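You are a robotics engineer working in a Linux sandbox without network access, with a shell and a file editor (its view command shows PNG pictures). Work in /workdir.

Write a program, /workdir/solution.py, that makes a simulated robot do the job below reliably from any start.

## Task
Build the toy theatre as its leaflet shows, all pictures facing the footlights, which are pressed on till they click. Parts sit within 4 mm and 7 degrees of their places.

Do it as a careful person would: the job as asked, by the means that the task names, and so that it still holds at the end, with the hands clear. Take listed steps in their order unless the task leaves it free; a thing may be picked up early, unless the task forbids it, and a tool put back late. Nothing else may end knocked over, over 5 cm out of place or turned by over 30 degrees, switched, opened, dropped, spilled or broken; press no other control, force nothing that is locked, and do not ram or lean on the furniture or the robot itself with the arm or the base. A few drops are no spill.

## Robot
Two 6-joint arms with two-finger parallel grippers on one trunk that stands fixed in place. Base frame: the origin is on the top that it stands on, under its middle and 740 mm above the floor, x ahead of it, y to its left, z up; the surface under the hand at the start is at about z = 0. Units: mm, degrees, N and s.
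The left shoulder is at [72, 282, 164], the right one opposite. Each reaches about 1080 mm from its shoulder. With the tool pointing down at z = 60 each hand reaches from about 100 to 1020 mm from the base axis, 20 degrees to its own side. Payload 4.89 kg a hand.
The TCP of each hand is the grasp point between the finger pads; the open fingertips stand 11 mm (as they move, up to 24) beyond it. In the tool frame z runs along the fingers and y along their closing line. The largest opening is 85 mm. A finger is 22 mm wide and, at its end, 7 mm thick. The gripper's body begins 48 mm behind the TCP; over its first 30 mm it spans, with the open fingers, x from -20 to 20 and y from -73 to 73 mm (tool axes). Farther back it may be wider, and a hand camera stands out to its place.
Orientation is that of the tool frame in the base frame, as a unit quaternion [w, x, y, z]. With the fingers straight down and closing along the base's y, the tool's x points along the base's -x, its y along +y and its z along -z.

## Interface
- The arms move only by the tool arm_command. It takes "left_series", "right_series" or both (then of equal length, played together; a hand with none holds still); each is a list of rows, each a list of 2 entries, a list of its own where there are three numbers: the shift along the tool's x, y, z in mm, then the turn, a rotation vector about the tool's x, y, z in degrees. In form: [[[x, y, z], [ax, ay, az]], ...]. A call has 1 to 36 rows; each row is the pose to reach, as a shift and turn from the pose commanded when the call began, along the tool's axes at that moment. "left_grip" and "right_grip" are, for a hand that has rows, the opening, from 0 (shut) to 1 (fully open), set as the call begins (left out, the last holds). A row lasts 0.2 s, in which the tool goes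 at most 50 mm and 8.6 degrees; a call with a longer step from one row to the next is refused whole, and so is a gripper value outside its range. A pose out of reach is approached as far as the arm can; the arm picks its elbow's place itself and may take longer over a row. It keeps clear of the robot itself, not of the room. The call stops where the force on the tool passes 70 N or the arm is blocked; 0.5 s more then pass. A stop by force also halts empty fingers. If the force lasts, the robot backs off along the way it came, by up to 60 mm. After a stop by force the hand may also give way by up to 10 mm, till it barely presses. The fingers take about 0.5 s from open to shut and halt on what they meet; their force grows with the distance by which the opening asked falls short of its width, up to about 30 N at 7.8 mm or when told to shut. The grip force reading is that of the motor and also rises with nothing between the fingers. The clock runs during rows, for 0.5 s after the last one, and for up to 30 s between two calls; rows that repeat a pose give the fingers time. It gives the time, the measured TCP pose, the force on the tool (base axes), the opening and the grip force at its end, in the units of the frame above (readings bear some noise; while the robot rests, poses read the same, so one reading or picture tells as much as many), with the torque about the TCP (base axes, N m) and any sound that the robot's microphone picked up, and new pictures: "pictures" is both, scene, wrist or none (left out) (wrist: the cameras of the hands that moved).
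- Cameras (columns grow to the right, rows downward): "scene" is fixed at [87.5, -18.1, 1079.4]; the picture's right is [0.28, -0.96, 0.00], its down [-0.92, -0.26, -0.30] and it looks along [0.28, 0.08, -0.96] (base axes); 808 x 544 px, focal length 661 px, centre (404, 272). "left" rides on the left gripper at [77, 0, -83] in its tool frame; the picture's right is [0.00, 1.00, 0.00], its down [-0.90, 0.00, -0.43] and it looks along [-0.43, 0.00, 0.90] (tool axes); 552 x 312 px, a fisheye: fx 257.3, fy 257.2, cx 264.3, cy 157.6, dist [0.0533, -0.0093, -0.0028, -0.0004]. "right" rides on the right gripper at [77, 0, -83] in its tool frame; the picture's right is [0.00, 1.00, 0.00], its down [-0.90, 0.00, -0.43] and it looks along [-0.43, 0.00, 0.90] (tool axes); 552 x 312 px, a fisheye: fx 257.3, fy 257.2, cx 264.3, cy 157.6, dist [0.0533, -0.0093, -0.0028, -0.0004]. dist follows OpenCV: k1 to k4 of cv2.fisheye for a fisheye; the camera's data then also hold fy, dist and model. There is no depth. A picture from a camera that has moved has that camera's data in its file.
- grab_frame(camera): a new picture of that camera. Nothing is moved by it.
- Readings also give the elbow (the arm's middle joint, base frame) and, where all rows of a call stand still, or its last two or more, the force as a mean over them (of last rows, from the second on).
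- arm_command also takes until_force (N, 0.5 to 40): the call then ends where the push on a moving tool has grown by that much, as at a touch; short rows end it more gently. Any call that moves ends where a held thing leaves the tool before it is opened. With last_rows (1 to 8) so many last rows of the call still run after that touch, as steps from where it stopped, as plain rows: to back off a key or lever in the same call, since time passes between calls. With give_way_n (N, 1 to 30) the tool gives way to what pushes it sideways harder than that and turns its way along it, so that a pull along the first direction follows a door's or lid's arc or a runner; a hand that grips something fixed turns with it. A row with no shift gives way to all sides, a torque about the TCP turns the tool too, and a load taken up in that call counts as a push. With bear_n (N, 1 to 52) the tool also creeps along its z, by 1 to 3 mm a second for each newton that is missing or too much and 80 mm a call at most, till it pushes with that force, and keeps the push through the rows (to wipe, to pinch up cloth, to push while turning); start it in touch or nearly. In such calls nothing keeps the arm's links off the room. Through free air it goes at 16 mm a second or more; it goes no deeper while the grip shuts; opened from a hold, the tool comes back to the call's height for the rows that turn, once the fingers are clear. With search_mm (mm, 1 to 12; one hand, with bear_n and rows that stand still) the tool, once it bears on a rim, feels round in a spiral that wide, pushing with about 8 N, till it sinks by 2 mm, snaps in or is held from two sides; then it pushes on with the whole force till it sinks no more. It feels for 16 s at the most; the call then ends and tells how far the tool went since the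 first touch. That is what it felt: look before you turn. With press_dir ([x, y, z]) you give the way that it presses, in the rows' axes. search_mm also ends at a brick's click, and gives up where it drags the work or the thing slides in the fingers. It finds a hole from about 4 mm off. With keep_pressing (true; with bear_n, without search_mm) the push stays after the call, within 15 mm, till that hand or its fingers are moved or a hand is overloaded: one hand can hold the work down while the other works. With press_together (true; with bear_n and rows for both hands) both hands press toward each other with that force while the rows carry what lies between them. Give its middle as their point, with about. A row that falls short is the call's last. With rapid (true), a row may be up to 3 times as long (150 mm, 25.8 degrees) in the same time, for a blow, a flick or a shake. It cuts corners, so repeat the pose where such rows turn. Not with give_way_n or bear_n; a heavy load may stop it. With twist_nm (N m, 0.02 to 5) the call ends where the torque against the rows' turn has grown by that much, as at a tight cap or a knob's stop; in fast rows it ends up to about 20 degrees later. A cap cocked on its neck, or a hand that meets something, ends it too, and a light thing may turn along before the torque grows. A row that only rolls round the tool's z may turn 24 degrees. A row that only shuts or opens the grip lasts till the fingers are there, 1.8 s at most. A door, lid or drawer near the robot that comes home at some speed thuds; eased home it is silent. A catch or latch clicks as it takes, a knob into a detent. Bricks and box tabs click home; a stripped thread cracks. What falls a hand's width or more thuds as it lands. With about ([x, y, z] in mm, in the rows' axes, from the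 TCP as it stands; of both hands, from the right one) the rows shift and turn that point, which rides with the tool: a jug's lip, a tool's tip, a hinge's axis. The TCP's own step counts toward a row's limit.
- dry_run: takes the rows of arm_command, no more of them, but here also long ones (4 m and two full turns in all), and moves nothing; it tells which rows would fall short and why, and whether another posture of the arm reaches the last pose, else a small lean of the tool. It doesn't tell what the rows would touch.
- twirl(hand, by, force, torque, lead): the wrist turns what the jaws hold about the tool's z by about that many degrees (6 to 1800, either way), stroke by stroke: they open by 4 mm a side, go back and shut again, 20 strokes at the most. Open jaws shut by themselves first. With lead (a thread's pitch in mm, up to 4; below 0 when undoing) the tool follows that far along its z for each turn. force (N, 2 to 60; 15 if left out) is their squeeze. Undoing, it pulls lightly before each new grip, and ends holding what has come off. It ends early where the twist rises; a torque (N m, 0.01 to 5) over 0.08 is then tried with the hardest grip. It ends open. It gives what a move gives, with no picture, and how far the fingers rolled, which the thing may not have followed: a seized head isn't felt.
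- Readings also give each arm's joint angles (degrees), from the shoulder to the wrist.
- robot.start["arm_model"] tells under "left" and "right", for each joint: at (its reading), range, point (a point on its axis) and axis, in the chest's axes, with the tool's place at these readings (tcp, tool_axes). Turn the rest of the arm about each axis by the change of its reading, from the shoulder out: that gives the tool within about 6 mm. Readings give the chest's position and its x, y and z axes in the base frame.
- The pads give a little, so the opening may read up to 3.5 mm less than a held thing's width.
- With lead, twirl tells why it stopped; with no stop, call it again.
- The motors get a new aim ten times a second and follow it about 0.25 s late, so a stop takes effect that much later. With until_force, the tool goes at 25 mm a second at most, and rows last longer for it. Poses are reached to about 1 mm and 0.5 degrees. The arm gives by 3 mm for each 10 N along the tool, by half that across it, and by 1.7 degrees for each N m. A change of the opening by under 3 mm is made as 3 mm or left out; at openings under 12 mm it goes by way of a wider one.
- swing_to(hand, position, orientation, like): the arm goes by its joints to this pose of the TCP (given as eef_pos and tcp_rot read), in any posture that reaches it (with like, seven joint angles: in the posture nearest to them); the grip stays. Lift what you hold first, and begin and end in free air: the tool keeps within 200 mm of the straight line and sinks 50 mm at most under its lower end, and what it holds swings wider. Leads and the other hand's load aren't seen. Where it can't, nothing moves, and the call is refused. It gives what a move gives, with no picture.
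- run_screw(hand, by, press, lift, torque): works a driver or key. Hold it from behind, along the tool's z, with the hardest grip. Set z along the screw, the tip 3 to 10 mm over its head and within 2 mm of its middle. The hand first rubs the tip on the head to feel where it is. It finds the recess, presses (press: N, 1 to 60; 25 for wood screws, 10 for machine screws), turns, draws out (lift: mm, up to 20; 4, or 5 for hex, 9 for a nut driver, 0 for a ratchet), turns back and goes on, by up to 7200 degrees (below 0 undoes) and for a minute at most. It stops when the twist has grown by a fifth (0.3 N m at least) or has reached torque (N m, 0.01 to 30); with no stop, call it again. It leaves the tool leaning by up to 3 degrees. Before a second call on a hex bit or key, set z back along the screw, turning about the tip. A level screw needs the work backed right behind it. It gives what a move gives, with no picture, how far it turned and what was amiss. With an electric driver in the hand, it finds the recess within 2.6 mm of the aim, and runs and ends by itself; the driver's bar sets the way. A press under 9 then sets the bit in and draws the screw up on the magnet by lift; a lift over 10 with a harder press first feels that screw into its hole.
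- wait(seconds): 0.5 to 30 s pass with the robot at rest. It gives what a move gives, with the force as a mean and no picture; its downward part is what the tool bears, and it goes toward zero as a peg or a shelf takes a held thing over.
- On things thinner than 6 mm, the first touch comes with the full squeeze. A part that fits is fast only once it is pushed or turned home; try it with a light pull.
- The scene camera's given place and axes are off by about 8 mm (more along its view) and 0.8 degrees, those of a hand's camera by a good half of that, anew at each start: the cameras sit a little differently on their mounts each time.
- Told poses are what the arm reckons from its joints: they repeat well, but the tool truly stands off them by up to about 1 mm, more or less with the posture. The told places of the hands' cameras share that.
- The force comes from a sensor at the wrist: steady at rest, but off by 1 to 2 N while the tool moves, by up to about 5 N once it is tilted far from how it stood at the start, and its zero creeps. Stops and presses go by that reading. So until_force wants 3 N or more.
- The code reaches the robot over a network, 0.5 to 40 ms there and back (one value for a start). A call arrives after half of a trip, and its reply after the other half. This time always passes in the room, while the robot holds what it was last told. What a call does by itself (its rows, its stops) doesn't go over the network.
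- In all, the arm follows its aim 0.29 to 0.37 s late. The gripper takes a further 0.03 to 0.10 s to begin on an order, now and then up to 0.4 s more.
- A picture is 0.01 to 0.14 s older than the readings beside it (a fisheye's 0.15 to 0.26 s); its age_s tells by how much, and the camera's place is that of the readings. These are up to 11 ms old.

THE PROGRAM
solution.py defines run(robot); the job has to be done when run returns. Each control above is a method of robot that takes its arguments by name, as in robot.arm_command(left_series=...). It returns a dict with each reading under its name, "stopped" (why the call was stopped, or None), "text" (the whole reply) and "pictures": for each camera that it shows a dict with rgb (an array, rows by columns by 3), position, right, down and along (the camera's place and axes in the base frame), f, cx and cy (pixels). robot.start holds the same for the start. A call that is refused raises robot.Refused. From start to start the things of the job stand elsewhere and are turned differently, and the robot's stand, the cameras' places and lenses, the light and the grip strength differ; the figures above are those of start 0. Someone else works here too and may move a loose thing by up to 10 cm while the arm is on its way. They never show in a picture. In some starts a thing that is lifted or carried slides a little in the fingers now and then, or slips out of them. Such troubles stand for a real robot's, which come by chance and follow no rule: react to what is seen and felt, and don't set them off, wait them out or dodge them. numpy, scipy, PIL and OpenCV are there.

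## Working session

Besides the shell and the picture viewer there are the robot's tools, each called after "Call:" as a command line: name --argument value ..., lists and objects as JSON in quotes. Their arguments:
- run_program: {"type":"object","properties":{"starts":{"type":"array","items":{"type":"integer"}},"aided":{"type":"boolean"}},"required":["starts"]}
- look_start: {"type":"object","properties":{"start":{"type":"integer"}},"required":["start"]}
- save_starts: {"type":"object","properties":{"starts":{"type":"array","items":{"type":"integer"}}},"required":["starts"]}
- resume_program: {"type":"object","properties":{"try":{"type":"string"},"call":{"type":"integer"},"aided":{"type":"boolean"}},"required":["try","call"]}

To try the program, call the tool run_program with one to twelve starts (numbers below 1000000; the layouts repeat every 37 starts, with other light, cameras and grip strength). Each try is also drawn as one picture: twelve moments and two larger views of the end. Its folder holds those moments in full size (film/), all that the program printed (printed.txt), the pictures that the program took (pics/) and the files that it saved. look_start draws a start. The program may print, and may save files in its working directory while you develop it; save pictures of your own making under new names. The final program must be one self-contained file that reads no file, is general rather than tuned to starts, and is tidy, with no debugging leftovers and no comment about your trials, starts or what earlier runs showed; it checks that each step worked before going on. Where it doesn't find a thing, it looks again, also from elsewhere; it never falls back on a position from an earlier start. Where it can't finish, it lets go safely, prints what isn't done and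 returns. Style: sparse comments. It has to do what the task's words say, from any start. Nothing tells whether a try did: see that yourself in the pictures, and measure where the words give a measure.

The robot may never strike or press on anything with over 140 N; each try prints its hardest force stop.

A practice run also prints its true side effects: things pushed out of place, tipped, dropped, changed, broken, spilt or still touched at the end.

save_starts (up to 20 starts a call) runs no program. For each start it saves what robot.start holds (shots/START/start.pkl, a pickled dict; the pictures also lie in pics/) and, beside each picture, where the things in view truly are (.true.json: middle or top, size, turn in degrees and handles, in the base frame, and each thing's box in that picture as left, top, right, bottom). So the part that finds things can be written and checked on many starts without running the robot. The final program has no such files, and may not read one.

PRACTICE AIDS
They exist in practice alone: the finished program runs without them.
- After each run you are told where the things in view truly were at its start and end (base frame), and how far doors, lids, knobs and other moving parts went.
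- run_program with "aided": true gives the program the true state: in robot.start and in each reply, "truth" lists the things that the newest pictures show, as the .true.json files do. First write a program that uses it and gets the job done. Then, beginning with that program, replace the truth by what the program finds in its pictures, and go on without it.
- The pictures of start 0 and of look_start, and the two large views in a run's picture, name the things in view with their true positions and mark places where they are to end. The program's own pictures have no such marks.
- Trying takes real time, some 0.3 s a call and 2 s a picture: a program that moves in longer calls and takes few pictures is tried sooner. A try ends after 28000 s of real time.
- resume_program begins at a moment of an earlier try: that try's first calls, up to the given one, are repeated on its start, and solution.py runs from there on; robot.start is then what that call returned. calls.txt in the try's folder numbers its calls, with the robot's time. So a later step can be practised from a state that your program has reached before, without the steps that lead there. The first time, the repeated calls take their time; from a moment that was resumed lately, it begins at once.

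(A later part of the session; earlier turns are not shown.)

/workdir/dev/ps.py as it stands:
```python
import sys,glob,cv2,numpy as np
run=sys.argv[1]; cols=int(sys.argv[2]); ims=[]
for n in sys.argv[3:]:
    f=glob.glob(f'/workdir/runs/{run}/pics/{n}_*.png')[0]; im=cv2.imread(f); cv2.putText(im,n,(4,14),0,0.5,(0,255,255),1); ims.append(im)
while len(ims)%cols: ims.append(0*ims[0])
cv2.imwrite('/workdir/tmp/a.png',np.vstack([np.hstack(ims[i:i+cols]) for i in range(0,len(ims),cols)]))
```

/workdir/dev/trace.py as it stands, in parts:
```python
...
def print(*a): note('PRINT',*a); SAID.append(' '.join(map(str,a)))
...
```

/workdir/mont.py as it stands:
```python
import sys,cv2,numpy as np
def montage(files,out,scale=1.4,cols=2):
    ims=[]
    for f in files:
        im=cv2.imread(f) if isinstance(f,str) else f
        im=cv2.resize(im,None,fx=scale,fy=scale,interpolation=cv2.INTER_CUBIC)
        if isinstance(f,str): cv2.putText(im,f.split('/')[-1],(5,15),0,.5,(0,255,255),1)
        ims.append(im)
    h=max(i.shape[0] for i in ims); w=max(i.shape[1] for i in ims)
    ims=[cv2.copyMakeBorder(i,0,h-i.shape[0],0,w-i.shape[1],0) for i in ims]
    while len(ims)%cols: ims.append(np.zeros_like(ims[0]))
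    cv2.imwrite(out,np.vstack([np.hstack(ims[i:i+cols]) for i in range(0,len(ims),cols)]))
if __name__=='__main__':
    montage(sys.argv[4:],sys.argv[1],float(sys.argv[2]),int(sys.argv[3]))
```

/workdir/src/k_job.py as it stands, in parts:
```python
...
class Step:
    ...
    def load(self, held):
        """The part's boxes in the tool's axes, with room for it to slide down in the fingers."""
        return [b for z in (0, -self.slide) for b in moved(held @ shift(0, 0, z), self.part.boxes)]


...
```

```bash
cd /workdir; cat src/h_desk.py
```

```text
# ---------------------------------------------------------------- the desk

LEAFLET = [box((0, -220, -3), (297, 220, 0), turn(Y, -55)), box((15, -215, 0), (180, 215, 20)), box((60, -215, 0), (180, 215, 80))]
LEAFLET_ROWS = edges(apply(turn(Y, -55), rectangle(148.5, 0, 148.5, 212, 0)), 5.0, sign=1)
BASES = {"stage": ("stage", DECK, (98, 112), STAGE_ROWS, STAGE_BOXES),
         **{name: ("board", BOARD, (140, 160), BOARD_ROWS, boxes) for name, boxes in RACK_BOXES.items()}}
OVERVIEWS = {"right": [((330, -170, 300), 25), ((470, -270, 330), 12)],
             "left": [((470, 430, 330), 15), ((360, 520, 300), 32), ((370, 330, 290), 40), ((330, 130, 300), 32), ((470, 130, 330), 20)]}
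AROUND, FACING = (0, -90, 90, 180, -45, 45, -135, 135), (0, 45, -45, 180, 135, -135)
WEDGED = ((0, 0), (2, 6), (2, -6), (6, 12), (6, -12), (9, 0))
PARKS = {"left": [down((420, 380, 300)), down((380, 560, 330)), down((250, 740, 330), 60), down((-20, 800, 330), 90)],
         "right": [down((400, -280, 300))]}


class Desk(Room):
    """The room as the hand cameras find it."""

    def __init__(self, rig):
        super().__init__(rig)
        self.poses, self.shapes, self.under = {}, {}, {}
        self.leads = {FOOTLIGHT: [], FINIAL: [], HEADER: [], PILLAR: []}
        self.cloths, self.count = [], itertools.count()

    def put(self, name, T, boxes=None, on=None):
        """Note where a thing is; what stands on it goes along."""
        for rider in [other for other, base in self.under.items() if base == name]:
            self.put(rider, T @ inv(self.poses[name]) @ self.poses[rider], on=name)
        self.shapes[name] = boxes or self.shapes[name]
        self.poses[name], self.things[name], self.under[name] = T, moved(T, self.shapes[name]), on

    def remove(self, name):
        for table in (self.things, self.poses, self.under):
            table.pop(name, None)
        for leads in self.leads.values():
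            leads[:] = [lead for lead in leads if lead[2] != name]

    def supports(self):
        return self.things["stage"][:1] + self.things["panels"] + self.things["figures"]

    def solids(self, without=()):
        """The boxes that block a view, sunk a little so that they leave what lies on them in sight."""
        return moved(shift(0, 0, -2.5), self.boxes([*without, "walls", *(name for name in self.things if name.startswith("loose"))]))

    def park(self, hand, goal=None):
        goal = PARKS[hand.name][0] if goal is None else goal
        if norm(hand.T[:3, 3] - goal[:3, 3]) > 10 and not self.go(hand, goal):
            raise Blocked(f"the {hand.name} hand finds no way aside")

    def look(self, hand, goal, **options):
        """The hand's view from there, or None if it has no way there."""
        return hand.view() if self.go(hand, goal, look=True, **options) else None

    def survey(self):
        """Find the stage, the racks and the leaflet, calibrate both cameras on the stage and note the loose parts."""
        hands = (self.rig.right, self.rig.left)
        for hand in hands:
            p = hand.T[:3, 3]
            hand.line(down((min(p[0], 480), p[1], 330)))
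        views = []
        for yaw in (0, 20):
            for hand in hands:
                own = [self.look(hand, down(p, yaw, lean)) for p, lean in OVERVIEWS[hand.name]]
                own = [view for view in own if view]
                balance(own)
                views += own
                self.park(hand)
            if self.lay_out(views):
                break
        else:
            raise Blocked("the stage and the racks are not found")
        self.travel = 150.0
        for hand in hands:
            self.calibrate(hand, [view for view in views if view.mount is hand.mount])
        for name in RACK_BOXES:
            self.put(name, settle(views, self.poses[name], BOARD_ROWS, self.solids([name]))[0])
        fits = [refine(views, self.poses["leaflet"] @ shift(0, y, 0), LEAFLET_ROWS, self.solids(["leaflet"]), (10, 10, 3), (10, 7, 4, 2.5))
                for y in range(-60, 61, 12)]
        self.put("leaflet", max(fits, key=lambda fit: fit[1])[0])
        self.notice(views)
        self.cloths = [Cloth(self, p) for p in self.heaps(views, 47)]

    def lay_out(self, views):
        yaws = range(-30, 31, 3)
        stage, score = match(shade_plan(views, "stage", DECK), (98, 112), (112, 126), yaws)
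        boards = shade_plan(views, "board", BOARD)
        first, _ = match(boards, (140, 160), (156, 176), yaws)
        second, other = match(blank(boards, first, (140, 160)), (140, 160), (156, 176), yaws)
        paper = cv2.morphologyEx(shade_plan(views, "paper", 0), cv2.MORPH_CLOSE, np.ones((51, 51), np.uint8))
        leaflet, third = match(paper, (30, 214), (44, 240), range(-12, 13, 2), ahead=14)
        if min(score, other, third) < 0.4:
            return False
        for name, T in zip(BASES, [stage] + sorted((first, second), key=lambda T: -T[1, 3])):
            self.put(name, settle(views, T, BASES[name][3])[0], BASES[name][4])
        for name, (part, rack, place) in STORED.items():
            self.put(name, self.poses[rack] @ shift(*place, BOARD), part.boxes, rack)
        self.put("leaflet", leaflet @ shift(-30, 0, 0), LEAFLET)
        back, right = self.poses["leaflet"][0, 3] + 172, self.poses["figures"][1, 3] - 325
        self.things["walls"] = [box((back, -1200, 0), (back + 300, 1200, 1200)), box((-900, right - 300, 0), (back, right, 1200))]
        return True

    def calibrate(self, hand, views):
        side = math.copysign(1, hand.base[1])
        for _ in range(3):
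            middle, close = apply(self.poses["stage"], (0, 0, DECK)), []
            for azimuth, elevation, reach in ((90, 64, 180), (0, 70, 220), (-90, 64, 170), (-170, 70, 190)):
                goals = [looking_at(middle, side * azimuth * k, elevation + up, reach + 4 * up) for k in (1, 0.7) for up in (0, 10)]
                close += itertools.islice(filter(None, (self.look(hand, goal) for goal in goals)), 1)
            for x, y in itertools.product((0, 8, -8), repeat=2):
                mount, stage, share = calibrate(views + close, shift(x, y, 0) @ self.poses["stage"], self.solids(["stage"]))
                if share > 0.8:
                    hand.mount[:] = mount
                    self.put("stage", stage)
                    return self.park(hand)
            self.relocate(hand, "stage")
            views = []
        raise Blocked(f"the {hand.name} camera does not make out the stage")

    def marks(self, view, base):
        """The edges that the view shows of the stage or a rack and of the parts on it, in its axes."""
        T, groups = self.poses[base], [(base, BASES[base][3])]
        groups += [(base, rows) for name, rows in RACK_HOLES.items() if STORED[name][1] == base != self.under.get(name)]
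        groups += [(name, carried(inv(T) @ self.poses[name], part.rows(view, self.poses[name])))
                   for name, part in PARTS.items() if self.under.get(name) == base and not (base == "stage" and name in FLATS)]
        return np.vstack([rows[seen(view, apply(T, rows[:, :3]), self.solids([name]))] for name, rows in groups])

    def refit(self, view, name):
        """Fit the stage or a rack to the view; returns how well that bears out."""
        rows = self.marks(view, name)
        T, _ = refine([view], self.poses[name], rows, reaches=(5, 3, 2, 2))
        self.put(name, T)
        return bears_out(view, T, rows)

    def approach(self, hand, name, hover, target, **options):
        """Come down to `hover` over the stage or a rack, checking its place from above first. Poses are in its axes."""
        top = max(skin(self.things[thing], 500)[:, 2].max() for thing in self.under if name in (thing, self.under[thing]))
        rise = max(0, top + 8 - apply(hover, skin(hand.load + gripper_boxes(hand.width), 500))[:, 2].min())
        for least in (0.5, 0.25, 0.25, 0.25):
            T, placed = self.poses[name], True
            if norm(untwist(inv(T @ hover) @ hand.T)) > 12:
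                goals = [shift(x, 0, k * rise) @ T @ hover for x, k in ((40, 1), (0, 1), (0, 0.6), (0, 0))[name != "stage":]]
                if not any(self.go(hand, goal, then=[T @ target], floor=goal[2, 3], look=True, **options) for goal in goals):
                    return False
                placed = self.refit(hand.view(), name) > least
                if placed:
                    hand.line(shift(0, 0, hand.aim[2, 3] - hover[2, 3]) @ self.poses[name] @ hover, step=20)
            if placed:
                if hand.line(self.poses[name] @ hover, step=5, until_force=10, look=True):
                    raise Blocked("the hand meets something on its way")
                if self.refit(hand.view(), name) > least:
                    return True
            self.relocate(hand, name)
        raise Blocked(f"the place of the {name} stays unclear")

    def confirm(self, hand, name, part):
        """Whether the part just fitted shows in its place, in the hand's view or from another side; a flat must show its face."""
        self.refit(hand.view(), "stage")
        T, solids = self.poses[name], self.solids([name])
        azimuths = FACING if name in FLATS else AROUND
        others = self.close_views(apply(T, (0, 0, 0.8 * part.height)), azimuths, ((55, 200), (70, 260)), [name], hand)
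        return any(refine([view], T, part.rows, solids, (1, 1, 0.5, 1, 1, 0.5), (4, 2.5, 2), any_way)[1] > 0.6
                   for view in itertools.chain([hand.view()] * (name not in FLATS), itertools.islice(others, 3)))

    def relocate(self, hand, name):
        """Find the stage or a rack anew near its last place."""
        shade, z, half, _, _ = BASES[name]
        old, views = self.poses[name], []
        hand.line(shift(0, 0, max(0, 270 - hand.aim[2, 3])) @ hand.aim)
        for azimuth in (0, 40, -40, 90, -90):
            view = self.look(hand, looking_at(old[:3, 3], azimuth, 78, 400))
            if view:
                views.append(view)
                plan = shade_plan(views, shade, z)
                for other in set(RACK_BOXES) - {name}:
                    plan = blank(plan, self.poses[other], (140, 160))
                for guess in (match(plan, half, np.add(half, 15), yaw_of(old) + np.arange(-45, 46, 3))[0], old):
                    self.put(name, guess)
                    self.put(name, settle([view], guess, self.marks(view, name))[0])
                    if self.refit(view, name) > 0.5:
                        return
                self.put(name, old)
        raise Blocked(f"the {name} cannot be found again")

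    def notice(self, views, solids=(FOOTLIGHT, FINIAL, HEADER)):
        """Note where these views suggest loose parts."""
        floor = floor_at(PLAN, self.supports())
        known = self.solids(BASES) + self.things["walls"] + self.things["stage"][1:]
        P = np.dstack([PLAN, floor + 6]).reshape(-1, 3)
        free = np.minimum(distance(P, known), distance(P, self.things["leaflet"]) - 6).reshape(floor.shape)
        for solid in solids:
            if solid is HEADER:
                if "header" in self.things:
                    continue
                plan = blank(shade_plan(views, "red", 15, self.solids(BASES)), self.poses["stage"], (106, 120))
                T, score = match(np.where(free > 6, plan, np.float32(-1)), (12, 110), (28, 126), range(0, 180, 4))
                found = [(score + 0.1, T)] if score > 0.1 else []
            elif solid is PILLAR:
                red = shade_plan(views, "red", floor + 9, self.boxes(["walls", *BASES])) > 0
                plan = ndimage.gaussian_filter(1.0 * red * (free > 6), 4)
                found = [(plan[k], shift(*PLAN[k], floor[k])) for k in peaks(plan, 0.33, 3)]
            else:
                plan = knob_plan(views, solid, floor + solid.height / 2 + 1, self.solids()) * (free > 8)
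                found = [(plan[k], shift(*PLAN[k], floor[k])) for k in peaks(plan, 0.12)]
            for score, T in found:
                self.lead(solid, score, T)

    def heaps(self, views, radius):
        """Middles of the creased patches that are at least this broad."""
        P = np.dstack([PLAN, 30 + 0 * PLAN[..., 0]])
        free = distance(P.reshape(-1, 3), self.solids() + self.things["walls"] + self.things["stage"]).reshape(P.shape[:2]) > 12
        depth = CELL * ndimage.distance_transform_edt(ndimage.gaussian_filter(free * crease_plan(views, self.solids()), 8) > 0.5)
        labels, count = ndimage.label(depth > 30)
        return [P[labels == k].mean(0) for k in range(1, count + 1) if depth[labels == k].max() > radius]

    def lead(self, solid, score, T):
        """Keep a place where a part may be, unless a close look there has shown none. Returns its name."""
        same = [lead for lead in self.leads[solid] if norm((lead[1] - T)[:2, 3]) < 14]
        if same and (same[0][0] < 0 or same[0][0] > score) and score < 1:
            return same[0][2]
        for lead in same:
            self.remove(lead[2])
        name = f"loose {solid.name} {next(self.count)}"
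        self.leads[solid].append((score, T, name))
        if score > 0.33:
            self.put(name, T, solid.boxes)
        return name

    def find(self, solid, near):
        """Pose and name of a loose part; the desk is searched outward from `near` if need be."""
        sweep, doubtful = self.sweep(near), 6
        while True:
            score, T, name = max(self.leads[solid], key=lambda lead: lead[0], default=(0, None, None))
            if score < 0.33:
                view = next(sweep, None)
                if view:
                    self.notice([view], [solid])
                    continue
                if score <= 0 or not doubtful:
                    self.leads[solid].clear()
                    raise Missing(f"no loose {solid.name} is in sight")
                doubtful -= 1
            found, views = (self.inspect_header(T) if solid is HEADER else self.inspect_pillar(T, name) if solid is PILLAR
                            else self.inspect_knob(solid, T))
            self.remove(name)
            if found is not None:
                for _, _, other in [] if solid in KNOBS else list(self.leads[solid]):
                    self.remove(other)
                return found, self.lead(solid, 1.0, found)
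            self.leads[solid].append((-1.0, T, name))
            if views and score > 0.5:
                self.notice(views, [solid])

    def find_in_slot(self, part):
        """Whether a panel or figure that is not accounted for stands in or on its slot in the rack or the stage."""
        for base, place in ((part.rack, (*part.stored, BOARD)), ("stage", (*part.slot, SEAT))):
            self.put(part.name, self.poses[base] @ shift(place), part.boxes, base)
            p = apply(self.poses[part.name], (0, 0, 0.7 * part.height))
            views = list(itertools.islice(self.close_views(p, FACING, ((55, 200), (70, 260)), [part.name]), 2))
            for view in views:
                self.refit(view, base)
            slot, solids = self.poses[part.name], self.solids([part.name])
            guesses = [slot @ shift(0, 0, TAB + z) @ turn(X, tilt) @ shift(0, 0, -TAB) for z, tilt in WEDGED]
            guesses += [slot @ shift(x, 0, TAB) for x in (0, 5, -5)]
            T, share = max((refine(views, T, part.rows, solids, (2, 3, 2, 2, 2, 1), move=any_way) for T in guesses), key=lambda fit: fit[1])
            if share > 0.6:
                self.put(part.name, T if np.abs(apply(T, part.rim) - apply(slot, part.rim)).max() > 5 else slot, on=base)
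                return True
            self.remove(part.name)
        return False

    def find_fallen(self, part, near):
        """The pose of a panel or figure that has fallen near a point, or elsewhere along its way."""
        start, end = apply(self.poses[part.rack], (*part.stored, 0)), apply(self.poses["stage"], (*part.slot, 0))
        for p in (near, start, end, (start + end) / 2):
            views = list(itertools.islice(self.close_views(np.r_[p[:2], 30], AROUND, ((70, 300), (60, 330))), 4))
            fits = fit_flat(views, part, self.guess_flat(views, part, p), self.solids()) if views else []
            for guess in distinct([T for fit, T in fits if fit > 0.5], part, 3):
                T = self.inspect_flat(part, guess)
                if T is not None:
                    P = apply(T, np.vstack([edges(part.rim)[:, :3], part.face]))
                    above = P[:, 2] - 1.5 * abs(T[2, 0]) - floor_at(P, self.supports())
                    return shift(0, 0, -min(above[np.abs(above) < 3], default=0)) @ T
        raise Missing("it is not in sight between its rack and the stage")

    def inspect_flat(self, part, guess, hand=None):
        """The pose of a loose panel or figure about there, from views of its faces; or None."""
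        name, views = f"loose {part.name}", []
        self.put(name, guess, part.boxes)
        azimuths = yaw_of(guess) + np.array([0, 180, 45, -135, -45, 135, 90, -90])
        for view in self.close_views((guess @ part.middle)[:3, 3], azimuths, ((55, 200), (70, 240), (42, 240)), hand=hand):
            if abs(unit(apply(inv(guess @ part.middle), view.T[:3, 3]))[0]) > 0.3:
                views.append(view)
            if len(views) == 3:
                break
        self.remove(name)
        for fit, T in fit_flat(views, part, (guess, guess @ turn(Z, 180)), self.solids()) if views else ():
            if fit > 0.6 and right_way_round(views, part, T, self.solids()):
                return T
        return None

    def guess_flat(self, views, part, near):
        bases = [b for name in BASES for b in self.things[name]]
        marks = [apply(B, edges(rectangle(0, 0, *half[:2], z), 2.0)[:, :3]) for B, half in bases for z in (half[2], -half[2])]
        marks += [apply(self.poses["stage"], STAGE_ROWS[:, :3])]
        marks += [apply(self.poses[STORED[name][1]], rows[:, :3]) for name, rows in RACK_HOLES.items()]
        return flat_guesses(views, part, near, np.vstack(marks), bases, self.boxes([*BASES, "walls", "post"]))

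    def hand_for(self, p):
        """The hand on that side, with the other one parked."""
        hand = self.rig.left if p[1] > self.poses["stage"][1, 3] - 110 else self.rig.right
        self.park(self.rig.other(hand))
        return hand

    def sweep(self, near):
        """Views of the whole desk, first from above and then aslant, the nearest to a point first."""
        back, middle = self.poses["leaflet"][0, 3], self.poses["stage"][1, 3]
        spots = [np.array([x, middle + y, 0]) for x in np.linspace(150, back + 70, 3) for y in range(-450, 451, 225)]
        spots = [np.r_[near[:2], 0]] + sorted(spots, key=lambda p: norm(p[:2] - near[:2]) + 300 * (abs(p[1] - near[1]) > 340))
        for elevations, azimuths in (((75, 60), (0, -45, 45, -90, 90, 180)), ((45, 58), (-90, 90, 180, -135, 135, 45, -45))):
            for p in spots:
                hand = self.hand_for(p)
                gaps = self.gauge(hand)
                goals = [looking_at(p, azimuth, elevation, 310) for elevation in elevations for azimuth in azimuths]
                views = (self.look(hand, goal) for goal in goals if self.fits(hand, goal, gaps))
                yield from itertools.islice(filter(None, views), 1)

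    def close_views(self, p, azimuths, ranges, without=(), hand=None):
        """Views of a point, each from a new side."""
        hand, taken = hand or self.hand_for(p), []
        gaps, solids = self.gauge(hand), self.solids(without)
        for elevation, reach in ranges:
            for azimuth in azimuths:
                goal = looking_at(p, azimuth, elevation, reach)
                if (all(abs(wrap(azimuth - other)) > 44 for other in taken) and self.fits(hand, goal, gaps)
                        and not hidden((goal @ CAMERA)[:3, 3], p + 3 * Z[None], solids)[0]):
                    view = self.look(hand, goal)
                    if view:
                        taken.append(azimuth)
                        yield view

    def inspect_knob(self, solid, guess):
        """The pose of a footlight or finial that lies there in plain sight, or None, and the views taken."""
        p, half = guess[:3, 3].copy(), shift(0, 0, solid.height / 2)
        p[2] = floor_at(p, self.supports()) + solid.height / 2
        views = []
        for view in self.close_views(p, AROUND, ((55, 160), (65, 190), (42, 190), (45, 240), (70, 260))):
            views.append(view)
            if len(views) > 1:
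                T, fit, lead = fit_knob(views, solid, p, self.supports(), self.solids())
                cover, spill = coverage(views, solid, T, self.solids())
                if cover.max() < 0.2 or spill.mean() > 0.32:
                    return None, views
                if (fit > 0.7 and lead > 0.2) or len(views) == 4:
                    break
                p[:2] = (T @ half)[:2, 3]
        if len(views) > 1 and fit > 0.42 and cover.mean() > 0.6:
            tilt = angle(T[:3, 2], Z)
            rest = min((0, 88 if solid is FINIAL else 90, 180), key=lambda a: abs(a - tilt))
            if abs(rest - tilt) < 12:
                T = shift((T @ half)[:3, 3]) @ turn(Z, math.degrees(math.atan2(T[1, 2], T[0, 2]))) @ turn(Y, rest) @ inv(half)
            return T, views
        return None, views

    def inspect_pillar(self, guess, name):
        """The pose of a pillar that stands or lies near there, or None, and the views taken."""
        p, known = guess[:3, 3] + 25 * Z, self.boxes([other for other in self.things if other.startswith("loose pillar")])
        views = list(itertools.islice(self.close_views(p, AROUND, ((65, 300), (75, 300), (52, 350))), 3))
        T = red_bar(views, p, self.solids(), known) if views else None
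        if T is not None:
            self.put(name, T, PILLAR.boxes)
            for view in itertools.islice(self.close_views((T @ PILLAR_MIDDLE)[:3, 3], AROUND, ((58, 220), (70, 240), (45, 260))), 4):
                views.append(view)
                T, fit, lead = fit_pillar(views, T, self.solids())
                body, ends = (red_share(views, apply(T, np.outer(z, Z)), self.solids()) for z in (range(30, 104, 6), (1, 132)))
                if len(views) > 4 and fit > 0.55 and lead > 0.03 and body > 0.55 and ends < 0.4:
                    return T, views
        return None, views

    def inspect_header(self, guess):
        """The header's pose with its painted side at -x, or None, and the views taken."""
        azimuths = yaw_of(guess) + np.array([0, 180, 45, -135, -45, 135, 90, -90])
        views = []
        for view in self.close_views(guess[:3, 3] + 20 * Z, azimuths, ((58, 200), (70, 240), (45, 260))):
            views.append(view)
            if len(views) > 1:
                T, share = self.fit_header(views, guess)
                side = painted_side(views, T, self.solids())
                ends = apply(T, [(x, y, BEAM) for x in (-7, 7) for y in (-106, -88, 88, 106)])
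                if share > 0.6 and abs(side) > 0.3 and red_share(views, ends, self.solids()) > 0.6:
                    return T @ turn(Z, 0 if side > 0 else 180), views
                if len(views) == 4 or share < 0.3:
                    break
        return None, views

    def fit_header(self, views, guess):
        best, solids = (guess, 0.0), self.solids()
        rest = (lambda T: T) if guess[2, 3] > 100 else (lambda T: laid(T, self.supports()))
        for offset in ((0, 0, 0), (0, 10, 0), (0, -10, 0), (0, 0, 5), (0, 0, -5), (7, 0, 0), (-7, 0, 0), (0, 20, 0), (0, -20, 0),
                       *itertools.product((-7, 7), (0,), (-4, 4))):
            T = guess @ flat(*offset)
            for reaches in ((10, 7, 4), (4, 2.5)):
                T, _ = refine(views, rest(T), HEADER.rows, solids, (6, 6, 3), reaches)
            best = max(best, refine(views, rest(T), HEADER.rows, solids, (2, 2, 1, 1, 1, 1), (3, 2, 2), any_way), key=lambda fit: fit[1])
            if best[1] > 0.8:
                break
        return best


class Cloth:
    """A crumpled cloth on the desk, which may hide a part."""

    def __init__(self, desk, p):
        self.desk, self.p, self.home = desk, p, None

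    def look(self):
        """Note where it lies now; False if it does not show."""
        views = []
        for view in itertools.islice(self.desk.close_views(self.p, (0, -45, 45, -90, 90), ((76, 300), (66, 280))), 3):
            views.append(view)
            for p in sorted(self.desk.heaps(views, 40), key=lambda p: norm(p - self.p)):
                if norm(p - self.p) < 130:
                    self.p = p
                    return True
        return False

    def move(self, goal, within):
        """Pinch it up and let it down at the goal, till it is seen to lie there."""
        desk = self.desk
        desk.remove("cloth")
        for aside in (0, 0, 20, -20, 0, 30):
            if not self.look():
                raise Blocked("the cloth is not where it was")
            if self.home is None:
                self.home = self.p
            if norm((goal - self.p)[:2]) < within:
                return
            hand = desk.hand_for(self.p)
            G, H = (down((p[0], p[1] + aside, floor_at(p, desk.supports()) + up)) for p, up in ((self.p, 36), (goal, 45)))
            way = [shift(0, 0, 380) @ G, shift(0, 0, 380) @ H, H]
            if desk.go(hand, shift(0, 0, 90) @ G, then=[G] + way, grip=50):
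                hand.line(G, step=8, until_force=6)
                hand.grip(0)
                if 0.8 < hand.width < 12:
                    any(hand.line(T, step=15) for T in way)
                    self.p = np.r_[hand.T[:2, 3], self.p[2]]
                hand.grip(60)
                hand.line(shift(0, 0, 90) @ hand.aim, step=15)
        raise Blocked("the cloth does not come to lie in its place")

    def lay_aside(self, spots):
        """Move it to the most open of these spots on its side of the desk."""
        things = self.desk.boxes(RACK_BOXES)
        self.move(max(spots, key=lambda p: min(distance(p[None], things)[0], 90) - abs(norm(p - self.p) - 280) / 5), 70)
        self.desk.put("cloth", shift(self.p), [box((-80, -80, -30), (80, 80, 40))])

    def put_back(self):
        if self.home is not None:
            self.move(self.home, 25)
            self.home = None


def laid(T, supports):
    """The header's pose when it rests there on what lies under it."""
    T = flat(*T[:2, 3], yaw_of(T))
    s = np.linspace(-110, 110, 111)
    floor = np.max([floor_at(apply(T, np.column_stack([x + 0 * s, s, 0 * s])), supports) for x in (-3, 3)], 0)
    z, slope = min(((floor - k * s).max() + abs(k), k) for k in np.linspace(-0.25, 0.25, 251))
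    return T @ shift(0, 0, z) @ turn(X, math.degrees(math.atan(slope)))


def painted_side(views, T, blockers):
    """Toward 1 if the crest's painted face is at -x of this pose, toward -1 if it is at +x."""
    votes = []
    for view in views:
        eye = unit(apply(inv(T), view.T[:3, 3]))
        P = apply(T, [(math.copysign(2, eye[0]), y, z) for y in range(-42, 43, 4) for z in (23, 26, 29)])
        P = P[seen(view, P, blockers)]
        if abs(eye[0]) > 0.25 and len(P) > 20:
            votes.append(-math.copysign(1, eye[0]) * np.clip((np.median(view.colours(P)[0]) - 0.55) / 0.2, -1, 1))
    return float(np.mean(votes)) if votes else 0.0
```

```bash
cd /workdir; cat dev/load.py; grep -n SNAP runs/045_start113/calls.log | tail -4; grep -n SNAP runs/045_start122/calls.log | tail -4; python dev/ps.py 036_start113 3 271 276 278 280 2>&1 | tail -2; cat runs/036_start113/printed.txt | tail -8; cat runs/036_start122/printed.txt | tail -8; ls runs/036_start113/pics | sed -n 1,400p | grep -E '^(26|27|28)' | tr '\n' ' '
```

```text
import glob,pickle,sys
sys.path.insert(0,'/workdir')
for _f in sorted(glob.glob('/workdir/src/[a-y]_*.py')):
    exec(compile(open(_f).read(),_f,'exec'),globals())
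from mont import montage
class Fake:
    def __init__(s,n): s.start=pickle.load(open(f'/workdir/shots/{n}/start.pkl','rb'))
def jpath(h,G):
    q0,q1=h.ik(h.T),h.ik(G)
    n=2
    while True:
        P=[h.fk(q0+(q1-q0)*i/n) for i in range(n+1)]
        d=[untwist(inv(a)@b) for a,b in zip(P,P[1:])]
        if max(norm(x[:3]) for x in d)<45 and max(norm(x[3:]) for x in d)<8: return P[1:]
        n+=1
CAM=pose(np.column_stack([[0,1,0],[-.9026,0,-.4305],[-.4305,0,.9026]]),(77,0,-83))
def eye_pose(target,az,el,d):
    R=down((0,0,0),az,-(90-el-25.5)); C=R@CAM
    return shift(np.array(target)-C[:3,2]*d-C[:3,3])@R
CAP=[2000]
class Spy:
    """Logs calls to calls.log and keeps replies with pictures."""
    def __init__(s,robot):
        s._r=robot; s.start={'arm_model':Fake(1).start['arm_model'],**robot.start}; s.Refused=robot.Refused; s.n=0; s.f=open('calls.log','w'); s.keep=[]; s.all=0; s.t=0
    def __getattr__(s,name):
        fn=getattr(s._r,name)
        def call(**k):
            if getattr(s,'t',0)-s.start.get('time',0)>CAP[0]: raise RuntimeError('dev time cap')
            s.all+=name!='grab_frame'
            try: r=fn(**k); s.t=r.get('time',s.t) if name!='dry_run' else s.t
            except s.Refused as e:
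                s.f.write(f'REFUSED {name} {e}\n'); s.f.flush(); raise
            if name!='dry_run':
                s.n+=1
                o={a:(f"{len(b)}r {np.round(b[-1],1).ravel().tolist()}" if a.endswith('series') else b) for a,b in k.items()}
                hs=[h for h in('left','right') if h+'_series' in k] or ['left']
                t=' '.join(f"{r.get(h+'_eef_pos')} w{r.get(h+'_width')} F{r.get(h+'_wrist_force')} M{r.get(h+'_moment')}" for h in hs)
                known=('stops so far','left_','right_','chest','time','left joints','right joints')
                extra=' ; '.join(l for l in r['text'].split('\n') if not l.startswith(known))
                s.f.write(f"{s.n} t{r.get('time')} {name[:4]} {o} -> {t} {extra}\n"); s.f.flush()
            elif 'fall short' in r['text']: s.f.write('DRY '+r['text'][:300].replace('\n',' ')+'\n'); s.f.flush()
            return r
        return call
def draw(view,items,scale=2):
    im=cv2.resize(np.ascontiguousarray(view.rgb[...,::-1]).astype(np.uint8),None,fx=scale,fy=scale,interpolation=cv2.INTER_CUBIC)
    for uv,col in items:
        for p in np.asarray(uv).reshape(-1,2):
            if np.all(np.abs(p)<5000): cv2.circle(im,tuple(int(a) for a in ((p+.5)*scale-.5)*8),6,col,-1,cv2.LINE_AA,3)
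    return im
def leaflet_boxes(T):
    return [box((0,-210,-3),(297,210,0),T@turn(Y,-55)), box((60,-210,0),(180,210,80),T), box((175,-900,0),(400,900,1200),T), box((-900,-900,0),(400,-620,1200),T)]
def truth_desk(n):
    job=Job(FakeRobot(n)); d=job.desk; t={x['name']:x for x in shot_truth(n)}
    P=lambda x: flat(*x['centre'][:2],x['yaw']+90)
    A=P(t['waves panel'])@shift(105,60,0); B=P(t['sailing boat figure'])@shift(-25,20,0)
    for name,T in zip(BASES,(P(t['theatre stage']),A,B)): d.put(name,T,BASES[name][4])
    for name,(part,rack,place) in STORED.items(): d.put(name,d.poses[rack]@shift(*place,9),part.boxes,rack)
    d.put('leaflet',flat(A[0,3]+157,A[1,3]-298,0),LEAFLET); back,right=A[0,3]+331,B[1,3]-325
    d.things["walls"]=[box((back,-1200,0),(back+300,1200,1200)),box((-900,right-300,0),(back,right,1200))]; d.travel=150.
    if 'theatre header' in t: d.put('loose header',laid(P(t['theatre header']),d.supports()),HEADER.boxes)
    for h in job.hands: setq(h,h.ik(PARKS[h.name][0]))
    return job
import json
def shot_truth(n):
    out={}
    for cam in ('scene','left','right'):
        t=json.load(open(f'/workdir/shots/{n}/pics/000_{cam}.true.json'))
        t=t if isinstance(t,list) else [v for v in t.values() if isinstance(v,list)][0]
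        for x in t: out[(x['name'],tuple(x['centre']))]=x
    return list(out.values())
def setq(h,q):
    T=h.fk(q); x,y,z,w=Rotation.from_matrix(T[:3,:3]).as_quat(); L=h.rig.last
    L[h.name+'_joint angles']=np.insert(q,2,0); L[h.name+'_eef_pos']=T[:3,3]; L[h.name+'_tcp_rot']=[w,x,y,z]; h.aim=T
def sheet(ims,cols=2,out='/workdir/tmp/a.png'):
    h=max(i.shape[0] for i in ims); w=max(i.shape[1] for i in ims); rows=-(-len(ims)//cols)
    S=np.zeros((h*rows,w*cols,3),np.uint8)
    for k,i in enumerate(ims): S[k//cols*h:k//cols*h+i.shape[0],k%cols*w:k%cols*w+i.shape[1]]=i
    cv2.imwrite(out,S)
def replay(run):
    """rig + views (with .tag,.hand) of a data-collection run"""
    D=pickle.load(open(f'/workdir/runs/{run}/data.pkl','rb')); rig=Rig(Fake(1)); V=[]
    for d in D['data']:
        h=getattr(rig,d['hand']); o=rig.other(h); setq(rig.left,d['ql']); setq(rig.right,d['qr'])
        rig.last[h.name+'_width']=d['w']; rig.last[o.name+'_width']=d['wo']; rig.last['pictures']={h.name:d['pic']}
        v=h.view(); v.tag=d['tag']; v.hand=h.name; V.append(v)
    return rig,V,D
RUNS=[f'012_start{s}' for s in (0,2,7,9,13,15,17,18,26,33)]
def stored(run):
    out={}
    for n,hand,d,poses,T,w,held in pickle.load(open(f'/workdir/runs/{run}/views.pkl','rb')):
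        v=View.__new__(View); v.__dict__.update(d); v.rgb=v.rgb.astype(np.float32); v.hand,v.poses,v.tool,v.width,v.held,v.n=hand,poses,T,w,held,n; out[n]=v
    return out
class FakeRobot(Fake):
    class Refused(Exception): pass
def offline(run,call):
    """a job restored from a snapshot, arms parked, for planning tests"""
    job=Job(FakeRobot(1)); S=pickle.loads(pickle.load(open(f'/workdir/runs/{run}/snaps.pkl','rb'))[call]); d=job.desk
    d.things,d.poses,d.shapes,d.under=S['things'],S['poses'],S['shapes'],S['under']; d.travel=150.; d.count=itertools.count(1000)
    d.leads={s:S['leads'].get(s.name,[]) for s in d.leads}; job.todo=job.todo[-S['todo']:]
    for h in job.hands: setq(h,h.ik(PARKS[h.name][0]))
    return job
def face(v,T,ys,zs,k=3,x=0):
    u,w=np.meshgrid(np.arange(*ys,1/k),np.arange(*zs,1/k)); return np.clip(v.sample(v.project(apply(T,np.dstack([x+0*u,u,w]))))[...,::-1],0,255).astype(np.uint8)[::-1]
265:# SNAP lighthouse at call 138 = 179
300:# SNAP hills at call 158 = 203
335:# SNAP clock tower at call 178 = 227
370:# SNAP fir tree at call 198 = 251
364:# SNAP lighthouse at call 181 = 246
400:# SNAP hills at call 202 = 271
435:# SNAP clock tower at call 222 = 295
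472:# SNAP fir tree at call 244 = 321
      ~~~~~~~~~~~~~~~~~~~~~~~~~~~~~~~~~~~~~~~~~~~~~~~~^^^
IndexError: list index out of range
clock tower: in place
fir tree: it has slipped out of the right hand
fir tree: it stands neither in its rack nor on the stage
fir tree: it stands neither in its rack nor on the stage
fir tree: it stands neither in its rack nor on the stage
fir tree: it stands neither in its rack nor on the stage
fir tree: it stands neither in its rack nor on the stage
Stopped: it stands neither in its rack nor on the stage. Not done: fir tree, sky, pillar 1, pillar 2, header, finial 1, finial 2.
hills: in place
clock tower: it has slipped out of the right hand
clock tower: it stands neither in its rack nor on the stage
clock tower: it stands neither in its rack nor on the stage
clock tower: it stands neither in its rack nor on the stage
clock tower: it stands neither in its rack nor on the stage
clock tower: it stands neither in its rack nor on the stage
Stopped: it stands neither in its rack nor on the stage. Not done: clock tower, fir tree, sky, pillar 1, pillar 2, header, finial 1, finial 2.
262_left.json 262_left.png 264_left.json 264_left.png 269_right.json 269_right.png 271_right.json 271_right.png 278_right.json 278_right.png 280_right.json 280_right.png 
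```

```bash
cd /workdir; python - <<'E'
import cv2,numpy as np,json
ims=[cv2.imread(f'runs/036_start113/pics/{n}_right.png') for n in (269,271,278,280)]
cv2.imwrite('tmp/a.png',np.vstack([np.hstack(ims[:2]),np.hstack(ims[2:])]))
for n in (269,271,278,280): print(n,json.load(open(f'runs/036_start113/pics/{n}_right.json'))['position'])
E
ls runs/036_start122/pics | grep -E '^(30|31|32|33)' | grep png | tr '\n' ' '; sed -n 312,330p runs/036_start122/calls.txt; sed -n 370,385p runs/045_start113/calls.log | cut -c1-250; sed -n 1,201p src/b_arm.py
```

```text
269 [460.8, -283.2, 260.6]
271 [460.1, -283.2, 237.9]
278 [430.0, -81.1, 312.1]
280 [389.7, -80.2, 224.3]
307_left.png 309_left.png 313_right.png 316_right.png 323_right.png 325_right.png 327_right.png 331_left.png 333_left.png 339_right.png 312 536.8 s arm_command
313 537.0 s dry_run
314 538.9 s arm_command
315 539.0 s dry_run
316 542.0 s arm_command
317 542.1 s dry_run
318 544.4 s arm_command
319 546.9 s arm_command
320 547.0 s dry_run
321 549.9 s arm_command
322 550.0 s dry_run
323 552.0 s arm_command
324 552.1 s dry_run
325 554.4 s arm_command
326 554.6 s dry_run
327 556.4 s arm_command
328 556.5 s dry_run
329 559.6 s arm_command
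330 559.7 s dry_run
# SNAP fir tree at call 198 = 251
199 t469.9 arm_ {'right_series': '15r [-95.4, -343.2, 21.7, -7.8, 7.2, -93.7]', 'right_grip': 0.18823529411764706, 'pictures': 'wrist'} -> [465.1, -346.7, 177.2] w16.6 F[-0.1, 1.0, 0.7] M[-0.14, 0.0, 0.0] 
# refit . figures => 0.84
200 t470.9 arm_ {'right_series': '1r [-0.2, -0.0, -0.0, -0.0, -0.0, 0.1]'} -> [465.2, -346.6, 177.2] w16.6 F[-0.1, 0.9, 0.6] M[-0.12, -0.01, -0.01] 
201 t473.0 arm_ {'right_series': '7r [-0.0, 0.1, 24.4, -0.0, -0.0, 0.0]', 'until_force': 10, 'pictures': 'wrist'} -> [465.5, -346.7, 153.0] w16.6 F[0.1, 0.1, 0.8] M[0.01, 0.01, 0.01] 
# refit . figures => 0.90
# > take right fir tree fir tree T(464.6,-346.6,91.0|y-86.0 t180)
202 t473.9 arm_ {'right_series': '1r [-0.0, 0.4, -0.0, -0.0, -0.0, -0.1]'} -> [465.5, -346.7, 153.1] w16.6 F[-0.4, -0.4, 0.4] M[0.07, -0.05, 0.0] 
203 t474.8 arm_ {'right_series': '1r [-0.0, 0.4, 0.0, -0.0, -0.0, -0.0]'} -> [464.6, -346.5, 153.2] w16.6 F[0.0, -0.4, 0.8] M[0.09, 0.01, 0.01] 
# > seize right fir tree fir tree T(464.6,-346.6,91.0|y-86.0 t180)
204 t478.1 arm_ {'right_series': '13r [-0.0, 0.0, 62.0, -0.0, -0.0, -0.0]', 'until_force': 8} -> [464.8, -346.5, 91.0] w16.6 F[-0.1, -0.3, 1.1] M[0.06, -0.02, 0.0] 
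205 t479.0 arm_ {'right_series': '1r [0.0, 0.0, -0.0, -0.0, -0.0, -0.0]'} -> [464.8, -346.5, 91.0] w16.6 F[0.1, -0.2, 0.7] M[0.03, 0.0, 0.0] 
206 t480.7 arm_ {'right_series': '4r [0.0, 0.0, 0.0, 0.0, 0.0, 0.0]', 'right_grip': 0.0} -> [464.8, -346.5, 91.0] w2.9 F[0.2, -0.1, 1.2] M[0.03, 0.01, 0.0] 
207 t482.6 arm_ {'right_series': '6r [0.0, -0.0, -53.0, 0.0, 0.0, 0.0]'} -> [464.3, -346.4, 144.3] w2.9 F[0.1, 0.7, 0.0] M[-0.08, 0.01, -0.02] 
# > insert right fir tree
208 t486.5 arm_ {'right_series': '15r [-399.1, 3.2, -85.1, 0.0, 0.1, 5.9]', 'pictures': 'wrist'} -> [432.6, 51.2, 229.5] w2.9 F[0.6, 0.1, 0.1] M[0.01, 0.08, 0.0] 


# ---------------------------------------------------------------- arms

MIRROR = np.diag([1.0, -1.0, 1.0, 1.0])
SHOULDER_Z, UPPER, FORE, ASIDE, WRIST, TOOL = 164.0, 425.0, 392.0, 134.0, 100.0, 242.0
RADII = np.array([66.0, 62, 52, 58, 42, 44, 44, 42])
PLAY = np.array([0.6, 0.6, 0.7, 0.35, 0.35, 0.35])


class Blocked(Exception):
    """A step cannot go on as planned."""


class Missing(Blocked):
    """A search of the whole desk has shown no such part."""


class Lost(Blocked):
    """The held part has left the fingers."""

    def __init__(self, hand):
        super().__init__(f"it has slipped out of the {hand.name} hand")
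        self.where = hand.T[:3, 3]


class Hand:
    """One arm: its readings, its kinematics and its basic moves."""

    def __init__(self, rig, name):
        self.rig, self.name = rig, name
        model = rig.last["arm_model"][name]
        self.flip = MIRROR if name == "left" else np.eye(4)
        self.base = np.array([*model["point"][0][:2], 0.0])
        self.limits = np.delete(np.array(model["range"], float), 2, 0) + [3, -3]
        self.mount, self.cast = np.zeros(6), np.array([-0.03, -0.04])
        self.aim = self.T
        self.unloaded = np.zeros(3)
        self.load, self.held = [], np.eye(4)

    def reading(self, key):
        return self.rig.last[f"{self.name}_{key}"]

    @property
    def T(self):
        w, x, y, z = self.reading("tcp_rot")
        return pose(Rotation.from_quat([x, y, z, w]).as_matrix(), self.reading("eef_pos"))

    @property
    def q(self):
        return np.delete(np.array(self.reading("joint angles"), float), 2)

    @property
    def width(self):
        return float(self.reading("width"))

    @property
    def force(self):
        return np.array(self.rig.last.get(f"{self.name}_mean force", self.reading("wrist_force")), float)

    def frames(self, q):
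        """Tool pose and the capsules (ends, radius) of the links."""
        a, b, c, d, e, f = np.radians(q)
        u, v = np.array([math.cos(a), math.sin(a), 0]), np.array([-math.sin(a), math.cos(a), 0])
        foot = apply(self.flip, self.base)
        top = foot + SHOULDER_Z * Z
        elbow = top + UPPER * (math.sin(b) * u + math.cos(b) * Z)
        wrist = elbow + FORE * (math.sin(b + c) * u + math.cos(b + c) * Z)
        phi = b + c - d
        w, n = math.cos(phi) * u - math.sin(phi) * Z, -math.sin(phi) * u - math.cos(phi) * Z
        z = n * math.sin(e) + v * math.cos(e)
        x = -w * math.cos(f) + np.cross(z, -w) * math.sin(f)
        knuckle = wrist + ASIDE * v
        centre = knuckle + WRIST * w
        T = pose(np.column_stack([x, np.cross(z, x), z]), centre + TOOL * z)
        ends = np.array([[foot, top + 20 * Z], [top + 38 * v, top + 158 * v], [top + 138 * v, elbow + 138 * v],
                         [elbow + 27 * v, elbow + 147 * v], [elbow + 7 * v, wrist + 7 * v],
                         [wrist - 13 * v, wrist + 127 * v], [knuckle - 20 * w, centre], [centre - 20 * z, centre + 100 * z]])
        return self.flip @ T @ self.flip, apply(self.flip, ends)

    def fk(self, q):
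        return self.frames(q)[0]

    def ik(self, T):
        """Joint angles with the elbow up and the wrist ahead of the forearm, or None."""
        T = self.flip @ T @ self.flip
        x, z = T[:3, 0], T[:3, 2]
        W = T[:3, 3] - TOOL * z - apply(self.flip, self.base) - SHOULDER_Z * Z
        r = math.hypot(W[0], W[1])
        if r < ASIDE + 8:
            return None
        a = math.atan2(W[1], W[0]) - math.asin(ASIDE / r)
        u, v = np.array([math.cos(a), math.sin(a), 0]), np.array([-math.sin(a), math.cos(a), 0])
        e = math.acos(np.clip(z @ v, -1, 1))
        phi = math.atan2(-z @ u, -z[2])
        w = math.cos(phi) * u - math.sin(phi) * Z
        s, h = (W - WRIST * w) @ u, (W - WRIST * w)[2]
        k = (s * s + h * h - UPPER ** 2 - FORE ** 2) / (2 * UPPER * FORE)
        if not -1 < k < 0.985 or math.sin(e) < 0.25:
            return None
        c = math.acos(k)
        b = math.atan2(s, h) - math.atan2(FORE * math.sin(c), UPPER + FORE * k)
        q = np.degrees([a, b, c, b + c - phi, e, math.atan2(x @ np.cross(z, -w), -x @ w)])
        return q if np.all((q > self.limits[:, 0]) & (q < self.limits[:, 1])) else None

    def aside(self, T, up, out, ahead=0.0, wide=0.0):
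        """The pose raised, moved away from the shoulder, moved ahead, and moved to this arm's side."""
        return shift(out * unit((T[:3, 3] - self.base) * (1, 1, 0)) + (ahead, wide * np.sign(self.base[1]), up)) @ T

    def play(self, poses, grip=None, look=False, rest=0, **options):
        """Go through the poses, one row each; `grip` is an opening in mm. Returns why it stopped, if it did."""
        poses = list(poses) + [poses[-1]] * (rest + 2 * look)
        if grip is not None:
            options[f"{self.name}_grip"] = float(np.clip(grip / 85, 0, 1))
        stopped = None
        while poses and not stopped:
            start, rows = self.aim, []
            for T in poses[:36]:
                step = untwist(inv(start) @ T)
                if rows and norm(step[3:]) > 165:
                    break
                rows.append([step[:3].round(3).tolist(), step[3:].round(3).tolist()])
            way, poses = [start] + poses[:len(rows)], poses[len(rows):]
            if look and not poses:
                options["pictures"] = "wrist"
            stopped = self.rig.call("arm_command", **{f"{self.name}_series": rows}, **options)["stopped"]
            self.track(way, stopped, "bear_n" in options)
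            if self.load and (self.width < 1.2 or "left the tool" in (stopped or "")):
                self.load = []
                raise Lost(self)
        return stopped

    def track(self, way, stopped, crept):
        """Keep count of the commanded pose, from which the next rows are reckoned."""
        T = self.T
        self.aim = way[-1]
        if stopped and "row's line" in stopped:
            self.aim = min((B for A, C in zip(way, way[1:]) for B in between(A, C, 0.2)),
                           key=lambda B: norm(B[:3, 3] - T[:3, 3]))
        off = untwist(inv(self.aim) @ T)
        if crept or (stopped and "row's line" not in stopped) or norm(off[:3]) > 6:
            self.aim = T
        elif norm(self.force - self.unloaded) < 2.5:
            slack = np.clip(off, -PLAY, PLAY)
            self.aim = self.aim @ twist(off - 0.85 * slack)

    def line(self, goal, step=40.0, **options):
        return self.play(between(self.aim, goal, step), **options)

    def reach(self, goal, step=20.0, **options):
        """A straight move in free air, made good if it ends off the goal."""
        for _ in range(3):
            stopped = self.line(goal, step, **options)
            if stopped or np.all(np.abs(untwist(inv(goal) @ self.T)) < 1.2 * PLAY):
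                break
        return stopped

    def grip(self, width):
        self.play([self.aim], grip=width, rest=3)

    def view(self):
        picture = self.rig.last.get("pictures", {}).get(self.name)
        if picture is None:
            picture = self.rig.call("grab_frame", camera=self.name)["pictures"][self.name]
        return View(picture, self.mount, self.cast, moved(self.T, self.load) + self.bulk(False) + self.rig.other(self).bulk())

    def bulk(self, camera=True):
        """The arm as boxes that block a view."""
        out = moved(self.T, gripper_boxes(self.width, camera))
        for (a, b), r in zip(self.frames(self.q)[1], RADII):
            z = unit(b - a)
            x = unit(np.cross(z, (0.3, 0.9, 0.1)))
            out.append((pose(np.column_stack([x, np.cross(z, x), z]), (a + b) / 2), np.array([r, r, norm(b - a) / 2 + 10])))
        return out


def between(A, B, step=40.0):
    """Poses on the straight way from A to B, without A."""
    d = untwist(inv(A) @ B)
    n = max(1, math.ceil(max(norm(d[:3]) / step, norm(d[3:]) / min(7.5, step))))
    return [A @ twist(d * i / n) for i in range(1, n + 1)]


class Rig:
    """The robot with its latest readings."""

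    def __init__(self, robot):
        self.robot, self.last, self.snaps = robot, dict(robot.start), 0
        self.left, self.right = Hand(self, "left"), Hand(self, "right")

    def call(self, name, **arguments):
        reply = getattr(self.robot, name)(**arguments)
        if name == "grab_frame":
            self.last["pictures"] = {**self.last.get("pictures", {}), **reply["pictures"]}
        elif name != "dry_run":
            self.last = {"arm_model": self.last["arm_model"], **reply}
            self.snaps += any("heard" in line and ("snap" in line or "click" in line) for line in reply["text"].splitlines())
        return reply

    def other(self, hand):
        return self.right if hand is self.left else self.left
```

View /workdir/tmp/a.png

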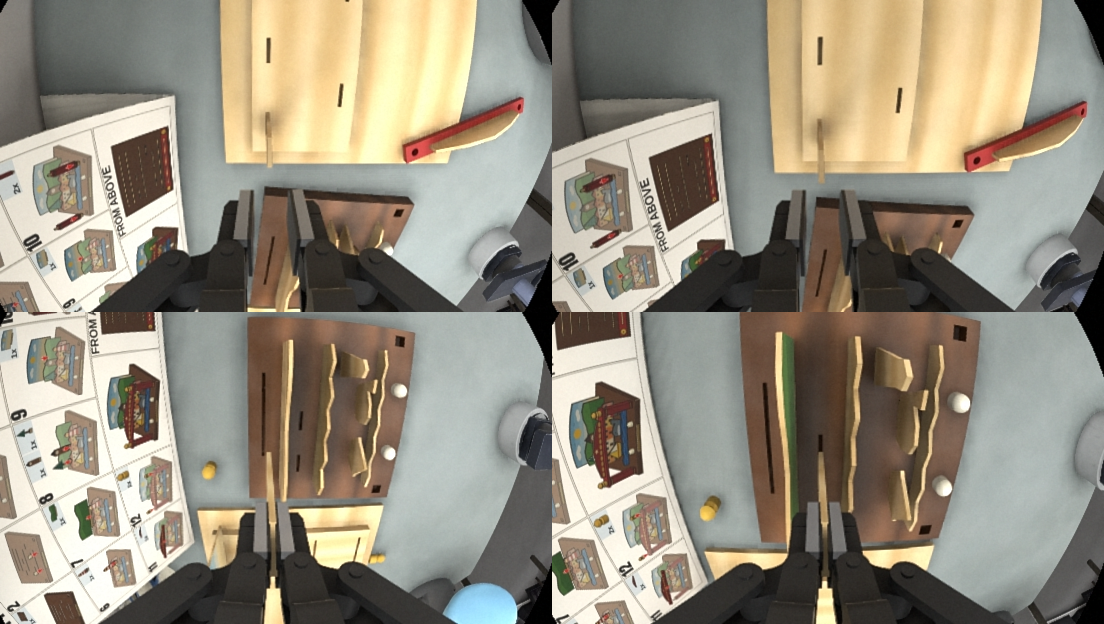

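```bash
cd /workdir; ls runs/036_start113/pics | grep -E '^(28|29|30|31|32|33)' | grep png | tr '\n' ' '; echo; sed -n 289,330p runs/036_start113/calls.txt | tr '\n' ';'; echo; ls runs/036_start122/pics | grep -E '^(2[5-9]|30|31|32|33|34|35|36)' | grep png | tr '\n' ' '; cat dev/pl.py
```

```text
280_right.png 290_right.png 292_right.png 294_right.png 297_right.png 305_right.png 307_right.png 311_left.png 313_left.png 319_right.png 321_right.png 325_left.png 327_left.png 332_right.png 334_right.png 339_left.png 
289 516.8 s arm_command;290 516.8 s dry_run;291 519.1 s arm_command;292 519.4 s dry_run;293 521.2 s arm_command;294 521.4 s dry_run;295 524.4 s arm_command;296 524.6 s dry_run;297 526.9 s arm_command;298 529.4 s arm_command;299 529.5 s dry_run;300 532.2 s arm_command;301 532.3 s dry_run;302 534.2 s arm_command;303 534.3 s dry_run;304 536.6 s arm_command;305 536.8 s dry_run;306 538.7 s arm_command;307 538.8 s dry_run;308 541.9 s arm_command;309 542.0 s dry_run;310 544.3 s arm_command;311 546.9 s arm_command;312 546.9 s dry_run;313 549.7 s arm_command;314 549.8 s dry_run;315 551.7 s arm_command;316 551.8 s dry_run;317 554.1 s arm_command;318 554.3 s dry_run;319 556.2 s arm_command;320 556.3 s dry_run;321 559.4 s arm_command;322 559.5 s dry_run;323 561.8 s arm_command;324 561.9 s dry_run;325 564.6 s arm_command;
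255_left.png 257_left.png 262_right.png 264_right.png 271_right.png 274_right.png 281_right.png 283_right.png 288_left.png 290_left.png 297_left.png 299_left.png 307_left.png 309_left.png 313_right.png 316_right.png 323_right.png 325_right.png 327_right.png 331_left.png 333_left.png 339_right.png 341_right.png 345_left.png 347_left.png 352_right.png 354_right.png 359_left.png 361_left.png 366_right.png 368_right.png import json,glob,sys,os
run=sys.argv[1]; a,b=map(int,sys.argv[2:4])
for f in sorted(glob.glob(f'/workdir/runs/{run}/pics/*.json'),key=lambda f:int(os.path.basename(f).split('_')[0])):
    n=int(os.path.basename(f).split('_')[0]); d=json.load(open(f))
    if a<=n<=b: print(os.path.basename(f)[:-5],[round(x) for x in d['position']],end='; ')
```

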